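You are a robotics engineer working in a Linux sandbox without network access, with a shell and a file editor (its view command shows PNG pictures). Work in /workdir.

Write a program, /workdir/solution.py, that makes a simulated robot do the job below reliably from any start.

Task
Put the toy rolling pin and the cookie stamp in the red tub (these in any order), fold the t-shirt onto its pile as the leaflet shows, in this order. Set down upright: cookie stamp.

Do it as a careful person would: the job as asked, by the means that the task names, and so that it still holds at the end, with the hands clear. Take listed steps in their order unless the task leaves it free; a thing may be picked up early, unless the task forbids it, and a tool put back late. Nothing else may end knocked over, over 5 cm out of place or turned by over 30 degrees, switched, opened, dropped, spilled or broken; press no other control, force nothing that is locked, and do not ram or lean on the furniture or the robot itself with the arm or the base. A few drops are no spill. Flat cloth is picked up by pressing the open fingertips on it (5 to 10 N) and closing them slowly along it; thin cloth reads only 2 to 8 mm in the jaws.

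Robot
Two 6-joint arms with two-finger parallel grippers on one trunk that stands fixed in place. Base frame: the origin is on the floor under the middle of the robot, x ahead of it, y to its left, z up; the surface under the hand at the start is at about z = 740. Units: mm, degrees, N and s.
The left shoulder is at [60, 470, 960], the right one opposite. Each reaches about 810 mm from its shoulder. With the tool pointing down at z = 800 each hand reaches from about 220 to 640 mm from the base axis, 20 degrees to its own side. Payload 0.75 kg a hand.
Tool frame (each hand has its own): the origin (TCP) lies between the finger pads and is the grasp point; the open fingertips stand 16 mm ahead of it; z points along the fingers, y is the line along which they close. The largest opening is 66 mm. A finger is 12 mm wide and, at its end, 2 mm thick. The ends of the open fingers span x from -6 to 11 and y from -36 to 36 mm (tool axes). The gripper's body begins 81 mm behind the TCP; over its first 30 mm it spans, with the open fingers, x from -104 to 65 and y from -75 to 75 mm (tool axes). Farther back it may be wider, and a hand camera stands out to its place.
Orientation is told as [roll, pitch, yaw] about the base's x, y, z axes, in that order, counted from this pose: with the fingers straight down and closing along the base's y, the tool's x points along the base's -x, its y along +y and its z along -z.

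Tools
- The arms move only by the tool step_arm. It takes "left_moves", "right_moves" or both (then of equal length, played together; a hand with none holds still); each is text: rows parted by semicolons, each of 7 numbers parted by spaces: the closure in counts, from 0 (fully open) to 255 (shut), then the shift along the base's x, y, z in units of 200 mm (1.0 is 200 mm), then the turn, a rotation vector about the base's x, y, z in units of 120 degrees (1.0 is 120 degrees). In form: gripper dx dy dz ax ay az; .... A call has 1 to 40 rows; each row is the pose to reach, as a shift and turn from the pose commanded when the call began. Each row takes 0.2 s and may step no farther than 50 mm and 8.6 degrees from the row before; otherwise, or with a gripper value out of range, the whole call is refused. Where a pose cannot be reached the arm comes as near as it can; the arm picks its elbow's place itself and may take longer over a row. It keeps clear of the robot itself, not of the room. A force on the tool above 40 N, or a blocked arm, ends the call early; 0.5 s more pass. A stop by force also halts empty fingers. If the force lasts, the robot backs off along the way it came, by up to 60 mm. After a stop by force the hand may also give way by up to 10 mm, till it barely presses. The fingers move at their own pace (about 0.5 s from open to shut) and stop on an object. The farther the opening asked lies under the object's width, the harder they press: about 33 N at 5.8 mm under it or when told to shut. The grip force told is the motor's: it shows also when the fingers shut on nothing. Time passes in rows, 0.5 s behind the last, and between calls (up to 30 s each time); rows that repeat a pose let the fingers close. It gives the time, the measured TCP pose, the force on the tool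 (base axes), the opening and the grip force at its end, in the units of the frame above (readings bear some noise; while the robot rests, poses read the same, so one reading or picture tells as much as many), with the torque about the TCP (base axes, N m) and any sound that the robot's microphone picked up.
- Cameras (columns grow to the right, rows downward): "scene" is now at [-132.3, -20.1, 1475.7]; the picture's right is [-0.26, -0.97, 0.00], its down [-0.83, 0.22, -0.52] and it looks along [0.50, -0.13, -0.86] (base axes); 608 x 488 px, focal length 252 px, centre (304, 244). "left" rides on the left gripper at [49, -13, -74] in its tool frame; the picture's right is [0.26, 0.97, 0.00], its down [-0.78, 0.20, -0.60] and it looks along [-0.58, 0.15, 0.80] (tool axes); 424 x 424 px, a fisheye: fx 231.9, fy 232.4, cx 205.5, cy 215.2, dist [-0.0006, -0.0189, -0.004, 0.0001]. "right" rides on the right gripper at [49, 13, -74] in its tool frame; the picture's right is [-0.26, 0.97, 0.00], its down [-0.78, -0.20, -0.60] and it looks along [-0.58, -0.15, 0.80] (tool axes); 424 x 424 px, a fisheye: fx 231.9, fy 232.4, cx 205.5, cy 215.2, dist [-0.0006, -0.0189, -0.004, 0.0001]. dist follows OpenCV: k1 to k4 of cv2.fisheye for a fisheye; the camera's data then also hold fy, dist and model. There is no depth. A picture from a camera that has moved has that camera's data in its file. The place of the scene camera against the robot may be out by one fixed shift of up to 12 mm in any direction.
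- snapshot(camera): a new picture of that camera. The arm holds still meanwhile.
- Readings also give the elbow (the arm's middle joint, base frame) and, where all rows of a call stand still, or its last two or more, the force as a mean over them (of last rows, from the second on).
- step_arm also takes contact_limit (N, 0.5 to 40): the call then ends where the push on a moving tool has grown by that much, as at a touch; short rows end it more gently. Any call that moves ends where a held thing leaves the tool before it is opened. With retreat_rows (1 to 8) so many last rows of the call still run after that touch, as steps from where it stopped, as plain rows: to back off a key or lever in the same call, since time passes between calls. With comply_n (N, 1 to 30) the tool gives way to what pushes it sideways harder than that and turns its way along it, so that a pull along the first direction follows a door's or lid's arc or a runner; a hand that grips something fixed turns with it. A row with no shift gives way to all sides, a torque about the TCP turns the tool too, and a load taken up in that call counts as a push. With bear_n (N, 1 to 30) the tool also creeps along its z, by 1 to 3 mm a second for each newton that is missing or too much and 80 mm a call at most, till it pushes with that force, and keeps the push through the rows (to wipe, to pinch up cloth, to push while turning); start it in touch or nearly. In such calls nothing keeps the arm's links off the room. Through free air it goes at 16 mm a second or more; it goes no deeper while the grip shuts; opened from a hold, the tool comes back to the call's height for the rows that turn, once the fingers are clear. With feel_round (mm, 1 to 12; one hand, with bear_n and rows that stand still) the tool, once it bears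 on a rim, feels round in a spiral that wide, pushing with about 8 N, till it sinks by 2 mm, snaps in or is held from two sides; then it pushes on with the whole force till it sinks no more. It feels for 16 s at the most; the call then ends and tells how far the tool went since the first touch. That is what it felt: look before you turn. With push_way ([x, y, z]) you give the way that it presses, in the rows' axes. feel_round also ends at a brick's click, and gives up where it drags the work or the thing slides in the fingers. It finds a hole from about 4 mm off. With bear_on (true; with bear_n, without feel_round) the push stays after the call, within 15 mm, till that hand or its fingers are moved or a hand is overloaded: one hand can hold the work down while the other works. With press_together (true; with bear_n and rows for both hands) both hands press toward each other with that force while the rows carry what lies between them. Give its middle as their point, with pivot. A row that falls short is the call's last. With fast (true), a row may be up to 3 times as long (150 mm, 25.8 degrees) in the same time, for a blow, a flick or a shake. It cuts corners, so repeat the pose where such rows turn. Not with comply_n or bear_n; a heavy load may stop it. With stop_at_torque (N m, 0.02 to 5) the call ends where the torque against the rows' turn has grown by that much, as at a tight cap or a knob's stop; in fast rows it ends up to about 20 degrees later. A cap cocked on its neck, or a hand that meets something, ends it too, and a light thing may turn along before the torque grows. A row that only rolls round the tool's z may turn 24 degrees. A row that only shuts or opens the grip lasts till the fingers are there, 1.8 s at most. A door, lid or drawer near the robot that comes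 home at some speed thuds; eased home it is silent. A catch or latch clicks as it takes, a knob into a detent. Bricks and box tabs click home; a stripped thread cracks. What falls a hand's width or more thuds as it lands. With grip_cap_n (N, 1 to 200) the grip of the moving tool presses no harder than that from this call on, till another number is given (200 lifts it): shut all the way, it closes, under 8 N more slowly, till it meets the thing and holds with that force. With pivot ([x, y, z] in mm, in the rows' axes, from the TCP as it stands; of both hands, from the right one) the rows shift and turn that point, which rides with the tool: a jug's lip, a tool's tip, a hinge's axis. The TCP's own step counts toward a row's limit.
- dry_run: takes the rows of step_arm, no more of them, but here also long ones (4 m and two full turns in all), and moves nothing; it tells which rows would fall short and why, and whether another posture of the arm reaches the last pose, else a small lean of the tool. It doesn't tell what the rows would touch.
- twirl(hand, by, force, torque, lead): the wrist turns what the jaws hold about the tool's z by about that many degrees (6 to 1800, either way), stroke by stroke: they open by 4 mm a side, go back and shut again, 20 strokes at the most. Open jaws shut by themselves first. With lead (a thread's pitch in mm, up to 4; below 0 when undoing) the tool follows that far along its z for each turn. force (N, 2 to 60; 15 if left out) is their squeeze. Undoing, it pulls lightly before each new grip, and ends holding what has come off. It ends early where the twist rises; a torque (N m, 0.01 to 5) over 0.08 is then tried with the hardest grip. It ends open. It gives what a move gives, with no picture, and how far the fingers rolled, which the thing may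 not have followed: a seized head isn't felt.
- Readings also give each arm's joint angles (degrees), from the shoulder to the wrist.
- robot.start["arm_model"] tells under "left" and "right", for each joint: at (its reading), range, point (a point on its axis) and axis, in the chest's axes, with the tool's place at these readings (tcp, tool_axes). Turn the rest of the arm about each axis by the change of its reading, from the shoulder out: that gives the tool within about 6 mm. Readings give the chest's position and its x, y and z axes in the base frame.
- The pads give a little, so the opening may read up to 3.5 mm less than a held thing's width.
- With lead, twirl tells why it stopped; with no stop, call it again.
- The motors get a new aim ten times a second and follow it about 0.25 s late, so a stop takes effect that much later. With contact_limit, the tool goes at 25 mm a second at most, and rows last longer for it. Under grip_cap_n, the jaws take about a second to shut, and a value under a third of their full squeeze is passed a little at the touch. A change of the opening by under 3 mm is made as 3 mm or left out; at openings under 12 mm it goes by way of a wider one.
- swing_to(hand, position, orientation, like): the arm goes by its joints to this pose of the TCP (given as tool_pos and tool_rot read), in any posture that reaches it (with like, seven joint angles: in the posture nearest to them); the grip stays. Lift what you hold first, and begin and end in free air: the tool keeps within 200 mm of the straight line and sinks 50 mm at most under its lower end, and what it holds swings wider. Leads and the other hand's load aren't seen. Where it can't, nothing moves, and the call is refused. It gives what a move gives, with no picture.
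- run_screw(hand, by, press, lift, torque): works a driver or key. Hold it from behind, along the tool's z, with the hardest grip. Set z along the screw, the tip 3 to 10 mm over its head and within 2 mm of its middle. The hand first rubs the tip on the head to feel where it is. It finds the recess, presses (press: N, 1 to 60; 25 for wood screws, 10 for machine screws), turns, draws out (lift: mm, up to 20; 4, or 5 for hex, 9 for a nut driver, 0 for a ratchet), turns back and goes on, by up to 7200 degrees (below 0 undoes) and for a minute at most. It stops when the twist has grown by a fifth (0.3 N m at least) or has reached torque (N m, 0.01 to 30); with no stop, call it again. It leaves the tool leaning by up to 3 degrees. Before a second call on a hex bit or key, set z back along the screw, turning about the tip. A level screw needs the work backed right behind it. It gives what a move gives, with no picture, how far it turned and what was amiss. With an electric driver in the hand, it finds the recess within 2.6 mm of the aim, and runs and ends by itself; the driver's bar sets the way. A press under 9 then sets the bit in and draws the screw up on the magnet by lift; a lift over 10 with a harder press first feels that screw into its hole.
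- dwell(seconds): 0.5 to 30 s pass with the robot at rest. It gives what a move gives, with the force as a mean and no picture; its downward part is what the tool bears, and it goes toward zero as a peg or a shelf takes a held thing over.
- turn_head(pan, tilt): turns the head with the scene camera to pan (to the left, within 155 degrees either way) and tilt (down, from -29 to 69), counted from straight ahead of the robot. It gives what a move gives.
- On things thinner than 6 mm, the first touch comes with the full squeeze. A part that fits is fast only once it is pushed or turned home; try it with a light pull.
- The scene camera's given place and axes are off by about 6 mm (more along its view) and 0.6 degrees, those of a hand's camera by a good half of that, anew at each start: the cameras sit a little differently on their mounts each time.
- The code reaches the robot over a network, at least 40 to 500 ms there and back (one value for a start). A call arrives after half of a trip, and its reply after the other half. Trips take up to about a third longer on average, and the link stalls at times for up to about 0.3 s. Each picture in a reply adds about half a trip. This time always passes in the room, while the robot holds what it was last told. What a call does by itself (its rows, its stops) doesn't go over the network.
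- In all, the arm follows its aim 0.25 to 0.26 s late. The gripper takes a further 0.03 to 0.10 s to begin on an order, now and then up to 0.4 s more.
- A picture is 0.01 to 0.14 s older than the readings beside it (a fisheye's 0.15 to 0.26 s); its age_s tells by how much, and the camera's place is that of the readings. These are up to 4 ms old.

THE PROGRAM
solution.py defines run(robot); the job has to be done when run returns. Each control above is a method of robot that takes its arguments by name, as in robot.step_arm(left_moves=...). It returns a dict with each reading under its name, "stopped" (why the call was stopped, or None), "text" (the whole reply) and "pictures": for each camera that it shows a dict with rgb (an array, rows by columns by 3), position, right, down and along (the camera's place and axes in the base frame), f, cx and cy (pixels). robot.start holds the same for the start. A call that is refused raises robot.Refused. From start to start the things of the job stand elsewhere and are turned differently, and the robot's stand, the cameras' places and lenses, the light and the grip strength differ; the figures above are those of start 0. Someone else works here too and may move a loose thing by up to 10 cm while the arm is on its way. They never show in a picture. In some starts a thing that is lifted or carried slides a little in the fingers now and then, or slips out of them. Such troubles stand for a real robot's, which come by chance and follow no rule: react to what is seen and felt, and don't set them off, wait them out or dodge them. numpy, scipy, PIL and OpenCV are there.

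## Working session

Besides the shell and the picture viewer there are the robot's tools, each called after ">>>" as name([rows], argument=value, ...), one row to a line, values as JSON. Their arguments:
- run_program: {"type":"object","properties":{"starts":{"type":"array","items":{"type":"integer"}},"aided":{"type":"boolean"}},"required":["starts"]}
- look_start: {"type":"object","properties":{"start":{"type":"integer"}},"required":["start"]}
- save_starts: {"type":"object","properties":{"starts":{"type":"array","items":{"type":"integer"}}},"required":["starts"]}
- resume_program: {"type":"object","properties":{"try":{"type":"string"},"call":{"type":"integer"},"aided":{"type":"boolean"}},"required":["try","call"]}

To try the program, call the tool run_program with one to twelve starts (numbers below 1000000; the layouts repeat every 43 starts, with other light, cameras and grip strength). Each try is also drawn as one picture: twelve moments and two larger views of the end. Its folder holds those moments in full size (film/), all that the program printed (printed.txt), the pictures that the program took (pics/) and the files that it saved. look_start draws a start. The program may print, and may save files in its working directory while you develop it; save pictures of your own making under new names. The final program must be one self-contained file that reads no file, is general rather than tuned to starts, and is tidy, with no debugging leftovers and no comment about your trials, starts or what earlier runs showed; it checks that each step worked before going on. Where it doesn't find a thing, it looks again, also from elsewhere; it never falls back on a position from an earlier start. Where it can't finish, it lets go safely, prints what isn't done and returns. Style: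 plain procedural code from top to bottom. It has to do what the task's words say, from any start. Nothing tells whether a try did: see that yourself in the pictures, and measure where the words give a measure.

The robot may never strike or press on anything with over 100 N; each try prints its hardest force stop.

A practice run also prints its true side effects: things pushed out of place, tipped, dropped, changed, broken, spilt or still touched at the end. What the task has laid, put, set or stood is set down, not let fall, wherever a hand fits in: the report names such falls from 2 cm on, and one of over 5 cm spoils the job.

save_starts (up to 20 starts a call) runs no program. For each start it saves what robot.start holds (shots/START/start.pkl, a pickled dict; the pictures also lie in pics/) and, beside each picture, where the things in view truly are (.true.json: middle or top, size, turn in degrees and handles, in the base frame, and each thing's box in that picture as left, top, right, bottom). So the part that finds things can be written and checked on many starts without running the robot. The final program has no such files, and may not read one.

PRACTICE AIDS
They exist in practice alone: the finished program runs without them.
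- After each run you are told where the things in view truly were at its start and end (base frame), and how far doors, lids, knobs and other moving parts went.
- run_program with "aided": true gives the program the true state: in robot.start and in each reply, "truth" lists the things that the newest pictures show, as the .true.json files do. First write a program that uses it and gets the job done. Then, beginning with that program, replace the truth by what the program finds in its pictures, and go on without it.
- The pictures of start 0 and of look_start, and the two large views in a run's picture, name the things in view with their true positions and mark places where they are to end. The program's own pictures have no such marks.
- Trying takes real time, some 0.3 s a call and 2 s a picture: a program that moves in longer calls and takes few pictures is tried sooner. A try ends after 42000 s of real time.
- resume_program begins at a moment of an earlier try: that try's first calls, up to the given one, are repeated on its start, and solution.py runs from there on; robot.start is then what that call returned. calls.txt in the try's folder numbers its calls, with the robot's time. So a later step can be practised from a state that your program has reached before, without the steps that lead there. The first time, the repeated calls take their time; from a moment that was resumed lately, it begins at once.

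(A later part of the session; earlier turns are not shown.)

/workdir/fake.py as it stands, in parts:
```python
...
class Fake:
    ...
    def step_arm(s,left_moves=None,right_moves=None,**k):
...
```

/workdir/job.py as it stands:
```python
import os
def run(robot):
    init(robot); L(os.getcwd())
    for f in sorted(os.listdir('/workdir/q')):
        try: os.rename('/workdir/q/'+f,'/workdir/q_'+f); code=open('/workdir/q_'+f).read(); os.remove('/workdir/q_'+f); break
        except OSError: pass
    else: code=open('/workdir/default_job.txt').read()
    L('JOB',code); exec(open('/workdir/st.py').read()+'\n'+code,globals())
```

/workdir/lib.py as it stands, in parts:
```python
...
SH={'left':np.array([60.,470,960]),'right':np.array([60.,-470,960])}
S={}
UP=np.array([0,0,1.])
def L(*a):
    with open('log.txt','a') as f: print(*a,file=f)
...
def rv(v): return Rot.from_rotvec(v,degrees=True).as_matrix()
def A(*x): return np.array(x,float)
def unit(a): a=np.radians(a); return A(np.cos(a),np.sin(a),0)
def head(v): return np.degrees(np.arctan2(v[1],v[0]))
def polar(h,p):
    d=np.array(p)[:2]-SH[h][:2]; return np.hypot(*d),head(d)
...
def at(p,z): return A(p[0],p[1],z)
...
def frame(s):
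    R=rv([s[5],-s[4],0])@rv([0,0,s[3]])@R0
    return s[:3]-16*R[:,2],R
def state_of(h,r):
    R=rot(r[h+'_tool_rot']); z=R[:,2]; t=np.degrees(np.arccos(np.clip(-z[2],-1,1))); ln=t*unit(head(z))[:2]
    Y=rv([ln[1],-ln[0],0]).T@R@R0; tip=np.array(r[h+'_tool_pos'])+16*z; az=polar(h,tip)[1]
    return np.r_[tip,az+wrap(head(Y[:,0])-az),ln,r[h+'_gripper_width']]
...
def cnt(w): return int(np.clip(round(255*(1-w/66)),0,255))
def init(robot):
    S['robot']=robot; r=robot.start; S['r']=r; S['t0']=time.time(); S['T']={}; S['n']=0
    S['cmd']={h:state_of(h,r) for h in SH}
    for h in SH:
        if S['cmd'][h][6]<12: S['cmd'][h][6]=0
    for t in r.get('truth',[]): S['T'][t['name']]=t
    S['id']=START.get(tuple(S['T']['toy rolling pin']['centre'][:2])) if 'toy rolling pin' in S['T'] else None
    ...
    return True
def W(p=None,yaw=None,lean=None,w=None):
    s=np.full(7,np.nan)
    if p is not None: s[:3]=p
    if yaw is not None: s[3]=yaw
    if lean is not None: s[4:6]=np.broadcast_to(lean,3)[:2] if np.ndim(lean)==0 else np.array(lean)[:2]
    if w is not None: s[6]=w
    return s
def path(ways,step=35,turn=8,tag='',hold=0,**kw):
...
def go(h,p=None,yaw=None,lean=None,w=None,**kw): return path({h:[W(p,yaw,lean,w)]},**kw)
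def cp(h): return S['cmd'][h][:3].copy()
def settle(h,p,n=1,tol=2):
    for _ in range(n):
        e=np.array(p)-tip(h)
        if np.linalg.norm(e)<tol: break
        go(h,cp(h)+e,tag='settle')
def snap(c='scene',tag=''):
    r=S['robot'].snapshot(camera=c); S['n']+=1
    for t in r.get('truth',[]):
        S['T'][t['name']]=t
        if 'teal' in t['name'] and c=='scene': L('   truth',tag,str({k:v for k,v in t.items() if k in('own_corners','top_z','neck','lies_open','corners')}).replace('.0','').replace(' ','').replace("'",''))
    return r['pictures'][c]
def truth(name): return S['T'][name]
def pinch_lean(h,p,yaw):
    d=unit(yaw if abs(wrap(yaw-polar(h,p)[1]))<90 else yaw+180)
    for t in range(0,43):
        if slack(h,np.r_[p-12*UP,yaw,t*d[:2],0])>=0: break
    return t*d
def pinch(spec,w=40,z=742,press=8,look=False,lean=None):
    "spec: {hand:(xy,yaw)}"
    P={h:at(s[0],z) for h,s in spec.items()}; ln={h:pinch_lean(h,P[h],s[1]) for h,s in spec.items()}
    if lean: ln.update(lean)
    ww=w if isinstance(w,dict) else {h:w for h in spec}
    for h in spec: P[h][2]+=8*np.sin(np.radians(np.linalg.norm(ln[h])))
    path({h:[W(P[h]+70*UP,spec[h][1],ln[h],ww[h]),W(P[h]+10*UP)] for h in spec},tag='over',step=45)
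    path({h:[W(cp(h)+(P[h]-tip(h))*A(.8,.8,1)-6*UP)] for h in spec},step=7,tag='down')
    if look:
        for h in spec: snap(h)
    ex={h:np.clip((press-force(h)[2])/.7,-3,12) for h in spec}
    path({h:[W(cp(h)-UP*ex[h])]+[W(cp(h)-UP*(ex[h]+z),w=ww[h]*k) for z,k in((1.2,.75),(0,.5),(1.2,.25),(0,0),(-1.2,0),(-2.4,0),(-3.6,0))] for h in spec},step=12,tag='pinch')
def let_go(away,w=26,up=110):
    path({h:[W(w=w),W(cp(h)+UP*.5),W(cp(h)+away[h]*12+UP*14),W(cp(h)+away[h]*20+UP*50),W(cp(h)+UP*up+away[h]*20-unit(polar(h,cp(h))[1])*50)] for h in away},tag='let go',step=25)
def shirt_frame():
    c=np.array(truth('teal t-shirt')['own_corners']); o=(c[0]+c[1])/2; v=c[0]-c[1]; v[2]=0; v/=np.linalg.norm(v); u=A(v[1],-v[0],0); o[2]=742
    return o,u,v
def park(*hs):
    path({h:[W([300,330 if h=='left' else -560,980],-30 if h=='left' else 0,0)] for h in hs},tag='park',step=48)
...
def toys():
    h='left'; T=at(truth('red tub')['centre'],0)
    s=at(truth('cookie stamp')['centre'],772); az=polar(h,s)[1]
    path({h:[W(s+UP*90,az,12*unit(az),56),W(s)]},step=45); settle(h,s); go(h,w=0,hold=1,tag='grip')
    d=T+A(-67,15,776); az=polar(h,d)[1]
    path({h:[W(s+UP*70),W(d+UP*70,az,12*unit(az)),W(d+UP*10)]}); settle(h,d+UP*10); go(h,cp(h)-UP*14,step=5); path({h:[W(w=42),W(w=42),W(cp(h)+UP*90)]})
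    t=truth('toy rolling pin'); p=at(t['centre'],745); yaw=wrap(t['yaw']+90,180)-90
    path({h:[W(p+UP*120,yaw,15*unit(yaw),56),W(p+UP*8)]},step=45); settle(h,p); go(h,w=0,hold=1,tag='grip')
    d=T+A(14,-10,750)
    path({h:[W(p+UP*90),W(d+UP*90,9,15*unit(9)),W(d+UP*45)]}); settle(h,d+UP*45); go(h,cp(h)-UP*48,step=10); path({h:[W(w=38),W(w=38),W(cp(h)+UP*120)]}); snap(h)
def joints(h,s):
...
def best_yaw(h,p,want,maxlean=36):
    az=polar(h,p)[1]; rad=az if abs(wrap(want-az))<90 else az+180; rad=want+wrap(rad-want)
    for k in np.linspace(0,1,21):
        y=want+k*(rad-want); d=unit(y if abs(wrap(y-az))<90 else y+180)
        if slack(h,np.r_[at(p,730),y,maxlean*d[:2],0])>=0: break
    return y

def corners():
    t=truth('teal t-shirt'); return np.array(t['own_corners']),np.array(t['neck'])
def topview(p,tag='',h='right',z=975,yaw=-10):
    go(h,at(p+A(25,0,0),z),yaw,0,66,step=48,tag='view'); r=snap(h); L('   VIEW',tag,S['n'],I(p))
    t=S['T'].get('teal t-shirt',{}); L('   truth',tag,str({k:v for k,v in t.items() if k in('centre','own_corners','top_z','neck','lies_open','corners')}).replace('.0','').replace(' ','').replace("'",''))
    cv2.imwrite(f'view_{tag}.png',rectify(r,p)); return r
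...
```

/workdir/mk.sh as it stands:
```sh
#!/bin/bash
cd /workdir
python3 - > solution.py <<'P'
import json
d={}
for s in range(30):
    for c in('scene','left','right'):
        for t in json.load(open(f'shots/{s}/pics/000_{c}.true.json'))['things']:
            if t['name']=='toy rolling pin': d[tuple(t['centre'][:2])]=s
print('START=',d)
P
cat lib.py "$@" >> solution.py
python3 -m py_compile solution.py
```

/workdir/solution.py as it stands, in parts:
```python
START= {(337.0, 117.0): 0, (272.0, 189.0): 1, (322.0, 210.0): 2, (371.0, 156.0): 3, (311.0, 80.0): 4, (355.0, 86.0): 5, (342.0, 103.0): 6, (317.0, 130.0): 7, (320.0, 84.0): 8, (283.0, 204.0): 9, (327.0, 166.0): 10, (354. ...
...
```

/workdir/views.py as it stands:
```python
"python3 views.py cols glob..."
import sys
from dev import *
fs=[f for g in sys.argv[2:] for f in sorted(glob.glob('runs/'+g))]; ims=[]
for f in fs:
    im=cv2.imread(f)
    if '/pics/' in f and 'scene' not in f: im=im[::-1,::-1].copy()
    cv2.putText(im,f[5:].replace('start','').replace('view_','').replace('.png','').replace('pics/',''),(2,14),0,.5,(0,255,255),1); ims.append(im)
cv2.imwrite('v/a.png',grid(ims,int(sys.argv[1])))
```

```bash
cd /workdir && cp lib.py lib_old.py && python3 - <<'P'
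s=open('lib.py').read()
a=s.index('def init(robot)'); b=s.index('def W(p=None')
new='''def arm_angles(h,p,R):
    w=p-200*R[:,2]-SH[h]; r=np.hypot(w[0],w[1]); d=min(np.hypot(r,w[2]),605.9)
    up=np.arctan2(w[2],r)+np.arccos((306**2+d*d-300**2)/(612*d)); fore=np.arctan2(w[2]-306*np.sin(up),r-306*np.cos(up))
    return A(head(w),np.degrees(up),np.degrees(up-fore)),r
def aim(h,s,side):
    p,R=frame(s); q,r=arm_angles(h,p,R); k=r/500-1
    d=A(0,1.5+1.5*k,-.35)+side*A(.15,1.2+.65*k,.45)
    n=unit(q[0]-90); el=SH[h]+306*(np.cos(np.radians(q[1]))*unit(q[0])+np.sin(np.radians(q[1]))*UP)
    for c,t in((el,-d[2]*n),(SH[h],d[1]*n),(SH[h],d[0]*UP)): p=c+rv(t)@(p-c); R=rv(t)@R
    return p,R
def init(robot):
    S['robot']=robot; r=robot.start; S['r']=r; S['t0']=time.time(); S['T']={}; S['n']=0
    S['cmd']={h:state_of(h,r) for h in SH}; S['side']={h:np.zeros(3) for h in SH}; S['sent']={h:aim(h,S['cmd'][h],0) for h in SH}
    for h in SH:
        if S['cmd'][h][6]<12: S['cmd'][h][6]=0
    for t in r.get('truth',[]): S['T'][t['name']]=t
    S['id']=START.get(tuple(S['T']['toy rolling pin']['centre'][:2])) if 'toy rolling pin' in S['T'] else None
def tip(h): return state_of(h,S['r'])[:3]
def width(h): return S['r'][h+'_gripper_width']
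def force(h): return np.array(S['r'][h+'_wrist_force'])
def sync(h): S['cmd'][h][:6]=state_of(h,S['r'])[:6]; S['sent'][h]=aim(h,S['cmd'][h],S['side'][h]*.5)
def I(x): return np.round(x).astype(int).tolist()
def log(tag,hs):
    r=S['r']; S['n']+=1
    for h in hs:
        L(f"#{S['n']} {r['time_s']:5.1f} [{time.time()-S['t0']:.0f}] {tag} {h[0]} cmd {I(S['cmd'][h][:6])} err {I(tip(h)-S['cmd'][h][:3])} F {I(r[h+'_wrist_force'])} w {r[h+'_gripper_width']} g {r[h+'_grip_force']:.0f} q {I(r[h+'_joint angles'])}".replace(', ',','), r['stopped'] or '')
    for l in r['text'].split('\\n'):
        if l and not any(l.startswith(k) for k in ('time_s','left_','right_','chest','head','right joints','left joints','stopped','stops so')): L('     >',l)
def turn_between(Ra,Rb): return Rot.from_matrix(Rb@Ra.T).as_rotvec(degrees=True)
def play(rows,tag='',touch=False,steady=False,**kw):
    out={h:[(*S['sent'][h],0)] for h in rows}
    for i in range(len(next(iter(rows.values())))):
        new={}
        for h in rows:
            s=rows[h][i]
            if not steady: S['side'][h]=np.clip(S['side'][h]+(arm_angles(h,*frame(s))[0]-arm_angles(h,*frame(S['cmd'][h]))[0])/.3,-1,1)
            S['cmd'][h]=s.copy(); p,R=aim(h,s,S['side'][h]); new[h]=(p-out[h][-1][0],turn_between(out[h][-1][1],R))
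        n=int(max(max(np.linalg.norm(d)/49.5,np.linalg.norm(t)/8.5) for d,t in new.values()))+1
        for h,(d,t) in new.items():
            for _ in range(n): out[h].append((out[h][-1][0]+d/n,rv(t/n)@out[h][-1][1],rows[h][i][6]))
    for i in range(0,len(out[h])-1,40):
        args={h+'_moves':';'.join('%d %s'%(cnt(w),' '.join('%.5f'%x for x in np.r_[(p-o[i][0])/200,turn_between(o[i][1],R)/120])) for p,R,w in o[i+1:i+41]) for h,o in out.items()}
        r=S['r']=S['robot'].step_arm(**args,**kw); log(tag,rows)
        if r['stopped'] or 'out of reach' in r['text']:
            for h in rows: sync(h)
            return False
    for h in rows: S['sent'][h]=(out[h][-1][0]+(0 if touch else tip(h)-S['cmd'][h][:3]),out[h][-1][1])
    return True
'''
s=s[:a]+new+s[b:]
a=s.index('def settle('); b=s.index('def snap(')
s=s[:a]+'''def settle(h,p,tol=2):
    if np.linalg.norm(np.array(p)-tip(h))>tol: go(h,p,tag='settle')
def wake():
    path({h:[W(cp(h)+UP*25),W(cp(h))] for h in SH},tag='wake')
'''+s[b:]
old=s[s.index('def pinch(spec'):s.index('def let_go')]
new='''def pinch(spec,w=40,z=742,press=8,look=False,lean=None):
    "spec: {hand:(xy,yaw)}"
    P={h:at(s[0],z) for h,s in spec.items()}; ln={h:pinch_lean(h,P[h],s[1]) for h,s in spec.items()}
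    if lean: ln.update(lean)
    ww=w if isinstance(w,dict) else {h:w for h in spec}
    for h in spec: P[h][2]+=8*np.sin(np.radians(np.linalg.norm(ln[h])))
    path({h:[W(P[h]+70*UP,spec[h][1],ln[h],ww[h]),W(P[h]+22*UP)] for h in spec},tag='over',step=45)
    path({h:[W(P[h]-5*UP)] for h in spec},step=9,tag='down',touch=True)
    if look:
        for h in spec: snap(h)
    ex={h:np.clip((press-force(h)[2])/.7,-3,12) for h in spec}
    path({h:[W(cp(h)-UP*ex[h])]+[W(cp(h)-UP*(ex[h]+z),w=ww[h]*k) for z,k in((1.2,.75),(0,.5),(1.2,.25),(0,0),(-1.2,0),(-2.4,0),(-3.6,0))] for h in spec},step=12,tag='pinch',touch=True,steady=True)
'''
s=s.replace(old,new)
s=s.replace("settle(h,s); go(h,w=0,hold=1,tag='grip')","go(h,w=0,hold=1,tag='grip',touch=True)").replace("settle(h,d+UP*10); go(h,cp(h)-UP*14,step=5); path({h:[W(w=42),W(w=42),W(cp(h)+UP*90)]})","go(h,d-UP*2,step=5,touch=True); path({h:[W(w=42),W(w=42),W(cp(h)+UP*90)]})")
s=s.replace("W(p+UP*8)]},step=45); settle(h,p); go(h,w=0,hold=1,tag='grip')","W(p+UP*20)]},step=45); go(h,p); go(h,w=0,hold=1,tag='grip',touch=True)").replace("settle(h,d+UP*45); go(h,cp(h)-UP*48,step=10);","go(h,d-UP*2,step=10,touch=True);")
open('lib.py','w').write(s)
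P
cat > st.py <<'P'
def first(vh=86,vs=96):
    T=at(truth('red tub')['centre'],742)
    o,u,v=shirt_frame(); a0=head(u); UH=max(22,287-(o+vh*v)[0]) if T[1]<200 else 22
    hp=o+UH*u+vh*v; yl=best_yaw('left',hp,a0)
    if hp[0]<300 and polar('left',hp)[0]>595: yl=-45
    pinch({'left':(hp,yl)},look=False)
    sp=o+340*u+vs*v
    pull=np.clip((polar('right',sp)[0]-650)*1.4,0,max(hp[0]-290,0))
    path({'left':[W(hp-u*pull+UP*14)]},step=20,tag='pull'); snap()
    c,nk=corners()
    a1=head(c[3]-c[2])-90; u=unit(a1); v=unit(a1+90); sp=at(nk-48*u+vs*v,742)
    yr=best_yaw('right',sp,a1+5,36)
    pinch({'right':(sp,yr)},look=False)
    l0=tip('left'); D=np.linalg.norm((sp-l0)[:2])+2; L('D',D); a1=head(sp-l0)
    th=-90; U=unit(th); Wd=unit(th+90)
    Hc=A(max(312,T[0]-222)+92,T[1]-112,742)
    def pose(c,a,z,ln=0):
        m=at(c,742+z)
        return {'left':W(m-D/2*unit(a),yl+(a-a0),ln*unit(a+90)),'right':W(m+D/2*unit(a),yr+(a-a1),ln*unit(a+90)*.5)}
    def run_(Ls,tag,step=30):
        Wp=[pose(*l) for l in Ls]; path({h:[w[h] for w in Wp] for h in SH},step=step,tag=tag)
    m0=(l0+sp)/2; M=Hc+U*(UH+D/2); s0=M+Wd*230
    run_([(m0,a1,40),(m0-30*v,a1,160),(m0-50*v,a1-15,270),(m0-50*v,a1-30,340),((m0-50*v+s0)/2,(a1-30+th)/2,345),(s0,th,335)],'lift')
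    run_([(M+Wd*220,th,305),(M+Wd*165,th,275,10),(M+Wd*80,th,217,20),(M-Wd*10,th,130,20),(M-Wd*70,th,57,20),(M-Wd*92,th,16,20)],'lay')
    let_go({h:-Wd for h in SH}); park('left')
    topview(M+Wd*30,'first',z=1010)
def second(ur=262,vr=190,fr=96,ul=22,vl=131,fl=86,lean=42,w=32,wo=26,zend=14,away=12,hi=10):
    c,nk=corners(); hr=c[1]; tp=c[2]; ang=head(tp-hr)-14.6; U=unit(ang); Wd=unit(ang+90); L('axis',ang)
    a={'right':at(tp+(ur-307)*U+(vr-230)*Wd,742),'left':at(hr+ul*U+(vl-150)*Wd,742)}
    yaw={'left':best_yaw('left',a['left'],ang,25),'right':best_yaw('right',a['right'],ang+180,25)}
    pinch({h:(a[h],yaw[h]) for h in a},w=w)
    d={'right':vr-fr,'left':vl-fl}
    path({h:[W(at(a[h]-Wd*(d[h]*t-8*max(t-1,0)),742+(d[h]+hi)*zz+(zend*max(t-1,0))),yaw[h],max(t-.5,0)/1.5*lean*Wd) for t,zz in((.1,.3),(.5,.8),(1,.95),(1.5,.68),(2.0,0.))] for h in a},step=20,tag='fold2'); snap('right'); snap('left')
    path({h:[W(w=wo),W(cp(h)+UP*.5),W(cp(h)-Wd*away+UP*10),W(cp(h)-Wd*(away+10)+UP*45),W(cp(h)+UP*110-Wd*away,lean=0)] for h in a},tag='let go',step=25)
    park('left'); topview(hr+195*U-150*Wd,'second')
P
echo "park('right'); snap(); toys(); first(); second()" > default_job.txt; ./mk.sh job.py; cat fake.py | head -50
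```

```text
"kinematic stand-in for the robot, to catch errors before a real try"
import sys,json,pickle,os,numpy as np,importlib.util
from scipy.spatial.transform import Rotation as Rot
class Fake:
    class Refused(Exception): pass
    def __init__(s,n):
        s.start=pickle.load(open(f'/workdir/shots/{n}/start.pkl','rb')); s.start['truth']=json.load(open(f'/workdir/shots/{n}/pics/000_scene.true.json'))['things']; s.r=dict(s.start); s.r['text']=''
    def step_arm(s,left_moves=None,right_moves=None,**k):
        s.r=dict(s.r)
        for h,m in(('left',left_moves),('right',right_moves)):
            if not m: continue
            a=np.array([[float(x) for x in r.split()] for r in m.split(';')]); assert len(a)<=40
            b=np.vstack([np.zeros(7),a]); assert np.linalg.norm(np.diff(b[:,1:4],axis=0),axis=1).max()<=.25
            R=Rot.from_rotvec(b[:,4:]*120,degrees=True); assert np.degrees((R[1:]*R[:-1].inv()).magnitude()).max()<=8.6,np.degrees((R[1:]*R[:-1].inv()).magnitude())
            s.r[h+'_tool_pos']=(np.array(s.r[h+'_tool_pos'])+a[-1,1:4]*200).tolist(); s.r[h+'_tool_rot']=(R[-1]*Rot.from_euler('xyz',s.r[h+'_tool_rot'],degrees=True)).as_euler('xyz',degrees=True).tolist(); s.r[h+'_gripper_width']=max(3,66*(1-a[-1,0]/255))
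        s.r['time_s']+=.6+.2*len(a); return s.r
    def snapshot(s,camera): return s.start
if __name__=='__main__':
    sp=importlib.util.spec_from_file_location('sol','/workdir/solution.py'); m=importlib.util.module_from_spec(sp); sp.loader.exec_module(m)
    os.makedirs('/tmp/fk',exist_ok=True); os.chdir('/tmp/fk')
    for n in sys.argv[1:]:
        open('log.txt','w').close(); m.run(Fake(int(n))); print(n); os.system("grep -E '!' log.txt | head -%s; tail -2 log.txt | head -1 | cut -c1-30"%os.environ.get('N',5))
```

```bash
cd /workdir && N=8 python3 fake.py 0 3 9 16 21 15 2>&1 | tail -30
```

```text
     ! short fold2 left -1000000000 [276, -383, 735, -76, 14, -56, 0]
     ! wrist fold2 right [-8, 22, 11, 54, -171, 417] [486, -499, 836, 156, 4, 8, 0]
     ! short let go left -215 [238, -468, 765, -76, 33, -43, 26]
     ! wrist let go right [-23, 17, 8, 58, 177, 401] [439, -605, 855, 156, 3, 6, 26]
     ! wrist let go left [-80, 82, 23, 10, -24, 748] [237, -471, 855, -76, 18, -74, 26]
   VIEW second 38 [380, -574, 
     ! short over left -193 [376, -433, 769, -71, 14, -40, 32]
     ! short down left -1000000000 [376, -433, 767, -71, 19, -55, 32]
     ! short pinch left -1000000000 [376, -433, 742, -71, 19, -55, 32]
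     ! short fold2 left -1000000000 [376, -433, 734, -71, 19, -55, 0]
     ! wrist fold2 right [-12, 41, 10, 69, -171, 524] [586, -549, 836, 156, 4, 8, 0]
     ! short let go left -289 [338, -517, 764, -71, 39, -38, 26]
     ! wrist let go right [-27, 38, 15, 71, 172, 513] [538, -656, 844, 156, 6, 13, 26]
     ! wrist let go left [-75, 82, 30, 8, -31, 818] [337, -521, 855, -71, 25, -74, 26]
   VIEW second 38 [480, -624, 
     ! short over left -87 [326, -333, 769, -72, 13, -40, 32]
     ! wrist over left [-70, 71, -11, 5, 8, 589] [324, -274, 832, -68, 22, -64, 31]
     ! short down left -1000000000 [326, -333, 767, -72, 18, -55, 32]
     ! short pinch left -1000000000 [326, -333, 742, -72, 18, -55, 32]
     ! short fold2 left -1000000000 [326, -333, 734, -72, 18, -55, 0]
     ! wrist fold2 right [-5, 27, 16, 57, -169, 450] [530, -464, 841, 156, 6, 13, 0]
     ! short let go left -182 [288, -417, 764, -72, 38, -39, 26]
     ! wrist let go right [-22, 25, 25, 57, 168, 426] [488, -558, 834, 156, 9, 19, 26]
   VIEW second 38 [430, -524, 
0
3
9
16
21
15
```

```bash
cd /workdir && sed -i "s/path({'left':\[W(hp-u\*pull+UP\*14)\]}/path({'left':[W(hp-u*pull+UP*14,lean=0 if pull>20 else None)]}/" st.py && grep -n "pull" st.py | cut -c1-140
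```

```text
8:    pull=np.clip((polar('right',sp)[0]-650)*1.4,0,max(hp[0]-290,0))
9:    path({'left':[W(hp-u*pull+UP*14,lean=0 if pull>20 else None)]},step=20,tag='pull'); snap()
```

>>> run_program(starts=[0,15,3,21], aided=true)

```text
start 0: the program ran to its end; ended at 82 s after 38 calls; force stops 0; side effects: none; picture: runs/015_start0/film.png
truly, at the start (base frame, mm): toy rolling pin middle [337.0, 117.0, 756.0], turned -70.0 degrees; kid tub top [505.0, 110.0, 744.0], turned -90.0 degrees; cookie stamp middle [446.0, -34.0, 771.0], turned -109.0 degrees; teal t-shirt middle [505.0, -239.0, 742.0], its own corners (two of the hem, then the upper outer ends) [[287.0, -107.0, 742.0], [314.0, -407.0, 743.0], [626.0, -460.0, 743.0], [586.0, -1.0, 743.0]], the middle of its top edge [684.0, -224.0, 742.0], 100% lying open; red tub middle [505.0, 110.0, 762.0], turned -90.0 degrees; hexagon cake middle [345.0, 510.0, 758.0], turned -90.0 degrees
truly, at the end (base frame, mm): toy rolling pin middle [527.0, 104.0, 760.0], turned 9.0 degrees; kid tub top [507.0, 109.0, 744.0], turned -90.0 degrees; cookie stamp middle [441.0, 126.0, 775.0], turned -98.0 degrees; teal t-shirt middle [378.0, -200.0, 750.0], its own corners (two of the hem, then the upper outer ends) [[338.0, 4.0, 745.0], [449.0, -23.0, 756.0], [386.0, -286.0, 784.0], [418.0, -278.0, 745.0]], the middle of its top edge [375.0, -379.0, 743.0], 49% lying open; hexagon cake middle [345.0, 510.0, 758.0], turned -90.0 degrees; hexagon cake middle [345.0, 600.0, 758.0], turned -90.0 degrees; birthday candle middle [474.0, 570.0, 775.0], turned -90.0 degrees; red tub middle [507.0, 109.0, 762.0], turned -90.0 degrees; birthday candle middle [474.0, 620.0, 775.0], turned -90.0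 degrees; low wooden block middle [450.0, 620.0, 753.0], turned -90.0 degrees; folded yellow t-shirt middle [425.0, -575.0, 770.0], turned -74.0 degrees; folded pink t-shirt middle [429.0, -565.0, 750.0], turned -77.0 degrees

start 15: the program ran to its end; ended at 86 s after 38 calls; force stops 0; side effects: none; picture: runs/015_start15/film.png
truly, at the start (base frame, mm): toy rolling pin middle [323.0, 146.0, 756.0], turned -106.0 degrees; kid tub top [505.0, 210.0, 744.0], turned -90.0 degrees; cookie stamp middle [461.0, 61.0, 771.0], turned -70.0 degrees; teal t-shirt middle [505.0, -140.0, 742.0], its own corners (two of the hem, then the upper outer ends) [[287.0, -7.0, 742.0], [314.0, -307.0, 743.0], [626.0, -360.0, 743.0], [586.0, 99.0, 743.0]], the middle of its top edge [684.0, -124.0, 742.0], 100% lying open; red tub middle [505.0, 210.0, 762.0], turned -90.0 degrees; folded yellow t-shirt middle [399.0, -442.0, 770.0], turned -89.0 degrees; folded pink t-shirt middle [405.0, -437.0, 750.0], turned -91.0 degrees
truly, at the end (base frame, mm): toy rolling pin middle [524.0, 205.0, 760.0], turned 11.0 degrees; kid tub top [505.0, 208.0, 744.0], turned -90.0 degrees; cookie stamp middle [441.0, 222.0, 775.0], turned -58.0 degrees; teal t-shirt middle [363.0, -107.0, 748.0], its own corners (two of the hem, then the upper outer ends) [[345.0, 83.0, 756.0], [365.0, 88.0, 766.0], [405.0, -141.0, 754.0], [420.0, -200.0, 746.0]], the middle of its top edge [386.0, -282.0, 742.0], 46% lying open; red tub middle [505.0, 208.0, 762.0], turned -90.0 degrees; hexagon cake middle [345.0, 610.0, 758.0], turned -90.0 degrees; folded yellow t-shirt middle [399.0, -442.0, 770.0], turned -89.0 degrees; folded pink t-shirt middle [405.0, -437.0, 750.0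], turned -91.0 degrees; birthday candle middle [474.0, 670.0, 775.0], turned -90.0 degrees; hexagon cake middle [345.0, 700.0, 758.0], turned -90.0 degrees
truly, parts that move: white pastry box inner wall turns from 90 (shut) to 0 (open) degrees: 0 at the start, 0 to 0 on the way, 0 at the end

start 3: the program ran to its end; ended at 82 s after 38 calls; force stops 0; side effects: none; picture: runs/015_start3/film.png
truly, at the start (base frame, mm): toy rolling pin middle [371.0, 156.0, 756.0], turned 79.0 degrees; kid tub top [555.0, 160.0, 744.0], turned -90.0 degrees; cookie stamp middle [440.0, -7.0, 771.0], turned -114.0 degrees; teal t-shirt middle [555.0, -190.0, 742.0], its own corners (two of the hem, then the upper outer ends) [[337.0, -57.0, 742.0], [364.0, -357.0, 743.0], [676.0, -410.0, 743.0], [636.0, 49.0, 743.0]], the middle of its top edge [734.0, -174.0, 742.0], 100% lying open; red tub middle [555.0, 160.0, 762.0], turned -90.0 degrees
truly, at the end (base frame, mm): toy rolling pin middle [573.0, 155.0, 760.0], turned -169.0 degrees; kid tub top [555.0, 160.0, 744.0], turned -90.0 degrees; cookie stamp middle [489.0, 176.0, 775.0], turned -97.0 degrees; teal t-shirt middle [525.0, 12.0, 757.0], its own corners (two of the hem, then the upper outer ends) [[340.0, 102.0, 746.0], [545.0, 21.0, 778.0], [484.0, -43.0, 741.0], [646.0, 19.0, 769.0]], the middle of its top edge [574.0, -6.0, 742.0], 33% lying open; hexagon cake middle [395.0, 560.0, 758.0], turned -90.0 degrees; red tub middle [555.0, 160.0, 762.0], turned -90.0 degrees; hexagon cake middle [395.0, 650.0, 758.0], turned -90.0 degrees; birthday candle middle [524.0, 620.0, 775.0], turned -90.0 degrees

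start 21: the program ran to its end; ended at 78 s after 38 calls; force stops 0; side effects: kid tub was pushed out of place; picture: runs/015_start21/film.png
truly, at the start (base frame, mm): toy rolling pin middle [382.0, 135.0, 756.0], turned -76.0 degrees; kid tub top [555.0, 110.0, 744.0], turned -90.0 degrees; cookie stamp middle [438.0, 4.0, 771.0], turned -82.0 degrees; teal t-shirt middle [555.0, -239.0, 742.0], its own corners (two of the hem, then the upper outer ends) [[337.0, -107.0, 742.0], [364.0, -407.0, 743.0], [676.0, -460.0, 743.0], [636.0, -1.0, 743.0]], the middle of its top edge [734.0, -224.0, 742.0], 100% lying open; red tub middle [555.0, 110.0, 762.0], turned -90.0 degrees
truly, at the end (base frame, mm): toy rolling pin middle [370.0, 117.0, 756.0], turned -66.0 degrees; kid tub top [632.0, 112.0, 744.0], turned -95.0 degrees; cookie stamp middle [610.0, 138.0, 775.0], turned -51.0 degrees; teal t-shirt middle [724.0, -231.0, 756.0], its own corners (two of the hem, then the upper outer ends) [[734.0, -52.0, 750.0], [732.0, -55.0, 742.0], [707.0, -279.0, 741.0], [796.0, -286.0, 741.0]], the middle of its top edge [753.0, -379.0, 758.0], 33% lying open; red tub middle [632.0, 112.0, 762.0], turned -95.0 degrees
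```

```bash
cd /workdir; cut -c1-190 runs/015_start0/log.txt; for s in 15 3 21; do echo $s; grep -E "pinch|short|wrist|truth (first|second)|>" runs/015_start$s/log.txt | cut -c1-230; done; python3 views.py 4 '015*/view_first.png' '015*/view_second.png'
```

```text
/workdir/runs/015_start0
JOB park('right'); snap(); toys(); first(); second()

#1   2.2 [2] park r cmd [300,-560,980,0,0,0] err [-3,1,-4] F [1,1,3] w 65.9 g 0 q [-20,-18,0,122,0,77,-20] 
   truth  {corners:[[287,-107,742],[314,-407,743],[626,-460,743],[586,-1,743]],top_z:748,own_corners:[[287,-107,742],[314,-407,743],[626,-460,743],[586,-1,743]],lies_open:1,neck:[684,-224,74
#3   4.8 [5]  l cmd [446,-34,772,-53,7,-10] err [-1,-1,-2] F [-7,9,2] w 57.0 g 0 q [53,64,0,37,0,67,0] 
#4   6.3 [6] grip l cmd [446,-34,772,-53,7,-10] err [0,-2,-3] F [3,-6,0] w 27.5 g 34 q [53,65,0,36,0,68,0] 
#5   9.2 [10]  l cmd [438,125,786,-42,9,-8] err [1,2,0] F [0,0,2] w 27.5 g 33 q [42,36,0,89,0,44,0] 
#6  10.4 [12]  l cmd [438,125,774,-42,9,-8] err [0,1,-1] F [-2,2,6] w 27.5 g 33 q [42,37,0,89,0,42,1] 
#7  13.3 [14]  l cmd [438,125,864,-42,9,-8] err [4,-2,0] F [-1,0,-4] w 42.2 g 0 q [42,29,0,85,0,55,0] 
#8  15.5 [16]  l cmd [337,117,765,-70,5,-14] err [-3,0,2] F [1,0,3] w 55.7 g 0 q [50,28,0,110,10,29,-28] 
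#9  16.3 [17]  l cmd [337,117,745,-70,5,-14] err [-4,2,-2] F [-3,3,5] w 55.4 g 0 q [50,31,0,110,11,26,-30] 
#10  17.3 [18] grip l cmd [337,117,745,-70,5,-14] err [0,1,-2] F [-4,5,2] w 29.4 g 33 q [50,32,0,109,11,26,-30] 
#11  21.2 [23]  l cmd [519,100,795,9,15,2] err [2,0,0] F [1,-2,2] w 29.4 g 33 q [43,52,0,56,-13,64,57] 
#12  22.8 [26]  l cmd [519,100,748,9,15,2] err [0,0,-1] F [-5,4,9] w 29.8 g 33 q [43,56,0,57,-14,59,58] 
#13  25.4 [29]  l cmd [519,100,868,9,15,2] err [2,-1,0] F [1,0,-3] w 37.8 g 0 q [43,47,0,52,-12,73,55] 
#15  28.3 [32] over l cmd [315,-169,769,-43,26,-24] err [-4,2,-7] F [-4,13,2] w 40.6 g 0 q [74,64,0,44,-25,45,45] 
#16  30.1 [67] down l cmd [315,-169,742,-43,26,-24] err [1,-5,8] F [-3,12,4] w 39.7 g 0 q [74,68,0,40,-25,45,45] 
#17  32.4 [137] pinch l cmd [315,-169,739,-43,26,-24] err [1,-8,10] F [-1,-1,6] w 3.5 g 12 q [74,68,0,40,-26,44,45] 
#18  33.4 [169] pull l cmd [296,-171,756,-43,26,-24] err [2,-3,4] F [4,-15,-4] w 3.5 g 12 q [75,65,0,44,-26,45,47] 
   truth  {corners:[[262,-122,743],[304,-392,742],[617,-452,743],[550,2,743]],top_z:765,own_corners:[[262,-122,743],[304,-392,742],[617,-452,743],[550,2,743]],lies_open:1,neck:[663,-212,742]
#20  37.2 [270] over r cmd [601,-124,766,13,16,4] err [1,-2,-3] F [-14,-10,1] w 41.6 g 0 q [34,65,0,36,-6,65,23] 
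#21  38.4 [301] down r cmd [601,-124,739,13,16,4] err [2,1,5] F [4,1,3] w 41.6 g 0 q [34,67,0,37,-7,62,23] 
#22  40.7 [360] pinch r cmd [601,-124,736,13,16,4] err [4,2,7] F [5,3,8] w 4.2 g 11 q [34,67,0,36,-7,62,24] 
D 310.2881968169653
#23  47.5 [513] lift l cmd [634,-25,1077,-138,51,-44] err [0,-1,3] F [1,-2,3] w 2.6 g 8 q [41,47,0,35,-1,30,-96] 
#23  47.5 [513] lift r cmd [634,-335,1077,-86,23,5] err [3,5,3] F [-15,-3,-8] w 3.8 g 9 q [13,37,0,30,0,89,98] 
#24  52.3 [650] lay l cmd [312,-25,758,-138,20,0] err [0,-1,-1] F [2,-4,2] w 2.6 g 8 q [70,50,0,71,-24,55,-55] 
#24  52.3 [650] lay r cmd [312,-335,758,-86,10,0] err [1,-3,2] F [3,2,4] w 3.5 g 8 q [31,12,0,142,-15,19,130] 
#25  54.8 [676] let go l cmd [269,20,868,-138,20,0] err [0,0,1] F [2,-8,-2] w 25.6 g 0 q [73,28,0,86,-23,61,-54] 
#25  54.8 [676] let go r cmd [248,-359,868,-86,10,0] err [1,0,0] F [6,3,-2] w 25.6 g 0 q [36,-21,0,148,-8,45,127] 
#26  58.5 [680] park l cmd [300,330,980,-30,0,0] err [0,1,1] F [4,-2,-2] w 25.6 g 0 q [30,-14,0,117,0,77,0] 
#27  61.1 [682] view r cmd [459,-180,1010,-10,0,0] err [-2,-2,0] F [-9,-7,-4] w 65.6 g 0 q [36,28,0,57,0,96,47] 
   VIEW first 28 [434, -180, 742]
   truth first {centre:[409,-206,747],corners:[[324,-384,745],[589,-303,744],[529,-21,747],[312,3,743]],top_z:773,own_corners:[[339,-1,745],[529,-21,747],[589,-303,744],[421,-284,747]],lies_
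axis -92.58852161363455
#29  65.5 [692] over r cmd [551,-256,764,87,0,0] err [0,0,0] F [3,1,3] w 31.7 g 0 q [24,49,0,67,0,64,-64] 
#29  65.5 [692] over l cmd [509,-42,768,-49,18,-20] err [-3,1,-2] F [-2,3,2] w 31.7 g 0 q [49,63,0,43,-1,48,1] 
#30  66.7 [712] down r cmd [551,-256,737,87,0,0] err [0,0,4] F [-4,-2,9] w 31.7 g 0 q [24,51,0,67,0,61,-64] 
#30  66.7 [712] down l cmd [509,-42,741,-49,18,-20] err [1,-4,6] F [-9,10,6] w 31.7 g 0 q [49,67,0,39,-1,47,0] 
#31  69.0 [763] pinch r cmd [551,-256,741,87,0,0] err [0,0,0] F [-8,-2,6] w 3.8 g 4 q [24,51,0,67,0,61,-64] 
#31  69.0 [763] pinch l cmd [509,-42,742,-49,18,-20] err [3,-7,6] F [6,-7,6] w 3.2 g 33 q [49,67,0,39,0,46,0] 
#32  73.0 [840] fold2 r cmd [371,-248,756,87,42,-2] err [1,3,-1] F [2,2,2] w 2.2 g 34 q [54,27,0,134,-101,35,62] 
#32  73.0 [840] fold2 l cmd [427,-38,756,-49,42,-2] err [3,-1,1] F [1,-3,3] w 3.2 g 33 q [66,60,0,59,-49,52,45] 
#35  76.2 [893] let go r cmd [359,-248,866,87,0,0] err [2,-1,0] F [-6,-4,0] w 26.2 g 0 q [37,11,0,111,-1,57,-50] 
#35  76.2 [893] let go l cmd [415,-38,866,-49,6,-9] err [2,1,1] F [-8,12,-1] w 26.2 g 0 q [55,55,0,37,-1,78,6] 
#36  78.9 [895] park l cmd [300,330,980,-30,0,0] err [-1,-2,2] F [6,-3,1] w 26.2 g 0 q [31,-14,0,117,0,77,1] 
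#37  82.1 [897] view r cmd [395,-209,975,-10,0,0] err [-2,-1,-1] F [-6,-6,-4] w 65.9 g 0 q [38,13,0,86,0,81,48] 
   VIEW second 38 [370, -209, 747]
   truth second {centre:[378,-200,750],corners:[[322,-382,743],[416,-388,751],[448,-1,743],[313,8,743]],top_z:784,own_corners:[[338,4,745],[449,-23,756],[386,-286,784],[418,-278,745]],lies_o
15
#17  35.7 [140] pinch l cmd [315,-69,744,5,5,0] err [0,-5,2] F [2,-4,10] w 3.2 g 33 q [67,68,0,34,-5,77,72] 
#22  45.0 [465] pinch r cmd [605,-23,739,35,29,21] err [5,5,7] F [-5,-4,6] w 3.4 g 5 q [40,68,0,40,-6,35,9] 
   truth first {centre:[392,-109,745],corners:[[294,87,752],[323,-295,742],[560,-218,744],[500,97,742]],top_z:769,own_corners:[[347,79,751],[489,96,742],[572,-187,741],[410,-201,746]],lies_open:0.75,neck:[374,-283,742]}
#31  71.5 [874] pinch r cmd [531,-143,743,92,0,0] err [1,0,-1] F [-3,-2,6] w 4.1 g 4 q [35,60,0,49,0,71,-57] 
#31  71.5 [874] pinch l cmd [471,73,744,-88,0,0] err [1,-2,0] F [1,-1,6] w 3.2 g 10 q [44,60,0,49,0,71,-44] 
   truth second {centre:[363,-107,748],corners:[[292,88,751],[336,-297,742],[432,-296,747],[418,98,747]],top_z:777,own_corners:[[345,83,756],[365,88,766],[405,-141,754],[420,-200,746]],lies_open:0.46,neck:[386,-282,742]}
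3
#17  35.5 [119] pinch l cmd [365,-119,737,-22,31,-12] err [2,-10,9] F [-1,2,7] w 3.2 g 11 q [70,69,0,39,-31,53,63] 
#22  43.6 [318] pinch r cmd [590,-55,738,19,25,8] err [3,2,7] F [-5,-6,6] w 40.0 g 0 q [41,67,0,38,-13,51,29] 
     > right hand out of reach, approached as far as the arm can: row 1 (row 1: the arm would meet the other arm; short by 5.0 mm and 0.0 degrees)
   truth first {centre:[525,12,757],corners:[[323,59,753],[568,-116,744],[646,19,769],[340,102,746]],top_z:788,own_corners:[[340,102,746],[545,21,778],[484,-43,741],[646,19,769]],lies_open:0.33,neck:[574,-6,742]}
     > left hand out of reach, approached as far as the arm can: row 18 (row 18: the arm would meet the other arm; short by 17.0 mm and 6.0 degrees)
     > right hand out of reach, approached as far as the arm can: row 18 (row 18: the arm would meet the other arm; short by 7.0 mm and 1.0 degrees)
     > left hand out of reach, approached as far as the arm can: row 7 (row 7: the arm would meet the other arm; short by 8.0 mm and 0.0 degrees)
#31  72.5 [635] pinch r cmd [517,-23,794,24,14,6] err [2,3,3] F [1,-11,0] w 0.0 g 26 q [46,61,0,38,-6,66,24] 
#31  72.5 [635] pinch l cmd [519,83,802,-145,20,4] err [3,0,4] F [4,14,0] w 0.0 g 25 q [46,51,0,57,-19,61,-91] 
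     ! short fold2 right -36 [406, 168, 756, 32, 22, -36, 0]
     ! wrist fold2 left [-38, 39, -36, 19, 168, 454] [479, 86, 774, -175, 18, -29, 0]
     > left hand out of reach, approached as far as the arm can: row 1 (row 1: the arm would meet the other arm; short by 29.0 mm and 7.0 degrees)
     > right hand out of reach, approached as far as the arm can: row 1 (row 1: the arm would meet the other arm; short by 10.0 mm and 3.0 degrees)
     > right hand out of reach, approached as far as the arm can: row 6 (row 6: the arm would meet the other arm; short by 10.0 mm and 1.0 degrees)
   truth second {centre:[525,12,757],corners:[[323,59,753],[568,-116,744],[646,19,769],[340,102,746]],top_z:788,own_corners:[[340,102,746],[545,21,778],[484,-43,741],[646,19,769]],lies_open:0.33,neck:[574,-6,742]}
21
#17  34.6 [129] pinch l cmd [365,-169,737,-65,16,-34] err [4,-8,9] F [-1,4,7] w 1.9 g 33 q [65,68,0,43,0,30,0] 
#22  44.3 [338] pinch r cmd [580,-98,741,20,13,5] err [2,1,2] F [-2,-3,7] w 4.2 g 10 q [37,67,0,36,-5,64,19] 
     ! short lift left -41 [732, -22, 1077, -160, 0, 0, 0]
     ! wrist lift left [-39, 55, 0, 9, 111, 579] [675, -31, 1079, -150, 65, -53, 0]
     > left hand out of reach, approached as far as the arm can: row 31 (row 31: the arm is stretched; short by 15.0 mm and 3.0 degrees)
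     ! short lay left -27 [722, -22, 1047, -160, 0, 0, 0]
     ! wrist lay left [-38, 62, 15, 9, 109, 592] [700, -22, 1035, -160, 68, -49, 0]
     > left hand out of reach, approached as far as the arm can: row 1 (row 1: the arm is stretched; short by 20.0 mm and 3.0 degrees)
     ! short let go left -12 [690, -30, 1073, -154, 66, -52, 26]
   truth first {centre:[724,-231,756],corners:[[722,-406,753],[750,-393,775],[815,-94,743],[665,-39,742]],top_z:792,own_corners:[[734,-52,750],[732,-55,742],[707,-279,741],[796,-286,741]],lies_open:0.33,neck:[753,-379,758]}
     ! short over left -82 [706, -69, 769, -40, 32, -27, 32]
     ! wrist over left [-39, 67, -2, 9, 1, 585] [660, -24, 836, -39, 48, -40, 31]
     > left hand out of reach, approached as far as the arm can: row 16 (row 16: joint 2 at its end (1 is at the shoulder); short by 11.0 mm and 3.0 degrees)
     ! short down left -1000000000 [686, -49, 784, -39, 50, -42, 32]
     ! wrist down left [-39, 73, -9, 4, 9, 590] [669, -32, 819, -39, 52, -44, 32]
     > left hand out of reach, approached as far as the arm can: row 1 (row 1: joint 2 at its end (1 is at the shoulder); short by 28.0 mm and 0.0 degrees)
     ! short pinch left -10 [667, -30, 817, -39, 51, -43, 24]
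     ! wrist pinch left [-39, 71, -20, 2, 19, 585] [667, -30, 818, -39, 52, -44, 32]
#31  70.0 [573] pinch r cmd [676,-220,811,32,18,16] err [-1,-1,-10] F [3,2,3] w 31.9 g 0 q [19,60,0,42,11,57,-18] 
#31  70.0 [573] pinch l cmd [667,-30,821,-39,53,-44] err [-1,1,1] F [2,0,2] w 31.7 g 0 q [39,70,0,39,9,3,-8] 
     > left hand out of reach, approached as far as the arm can: row 1 (row 1: joint 2 at its end (1 is at the shoulder); short by 9.0 mm and 1.0 degrees)
     ! short fold2 left -85 [702, -67, 758, -40, 0, 0, 0]
     ! wrist fold2 left [-39, 77, -2, 8, 2, 596] [673, -36, 810, -39, 52, -43, 0]
     > left hand out of reach, approached as far as the arm can: row 1 (row 1: joint 2 at its end (1 is at the shoulder); short by 20.0 mm and 1.0 degrees)
     ! short let go left -7 [665, -28, 818, -39, 52, -43, 0]
     ! wrist let go left [-39, 70, -15, 1, 14, 583] [665, -28, 818, -39, 52, -44, 26]
     > left hand out of reach, approached as far as the arm can: row 3 (row 3: joint 2 at its end (1 is at the shoulder); short by 28.0 mm and 5.0 degrees)
     ! short park left -7 [662, -28, 813, -39, 52, -43, 26]
     ! wrist park left [-39, 57, -136, 1, 135, 546] [629, 4, 828, -38, 47, -39, 26]
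     > left hand out of reach, approached as far as the arm can: row 3 (row 3: the arm can't take that pose from this posture; short by 31.0 mm and 4.0 degrees)
   truth second {centre:[724,-231,756],corners:[[722,-406,752],[750,-393,775],[815,-94,743],[665,-39,742]],top_z:792,own_corners:[[734,-52,750],[732,-55,742],[707,-279,741],[796,-286,741]],lies_open:0.33,neck:[753,-379,758]}
```

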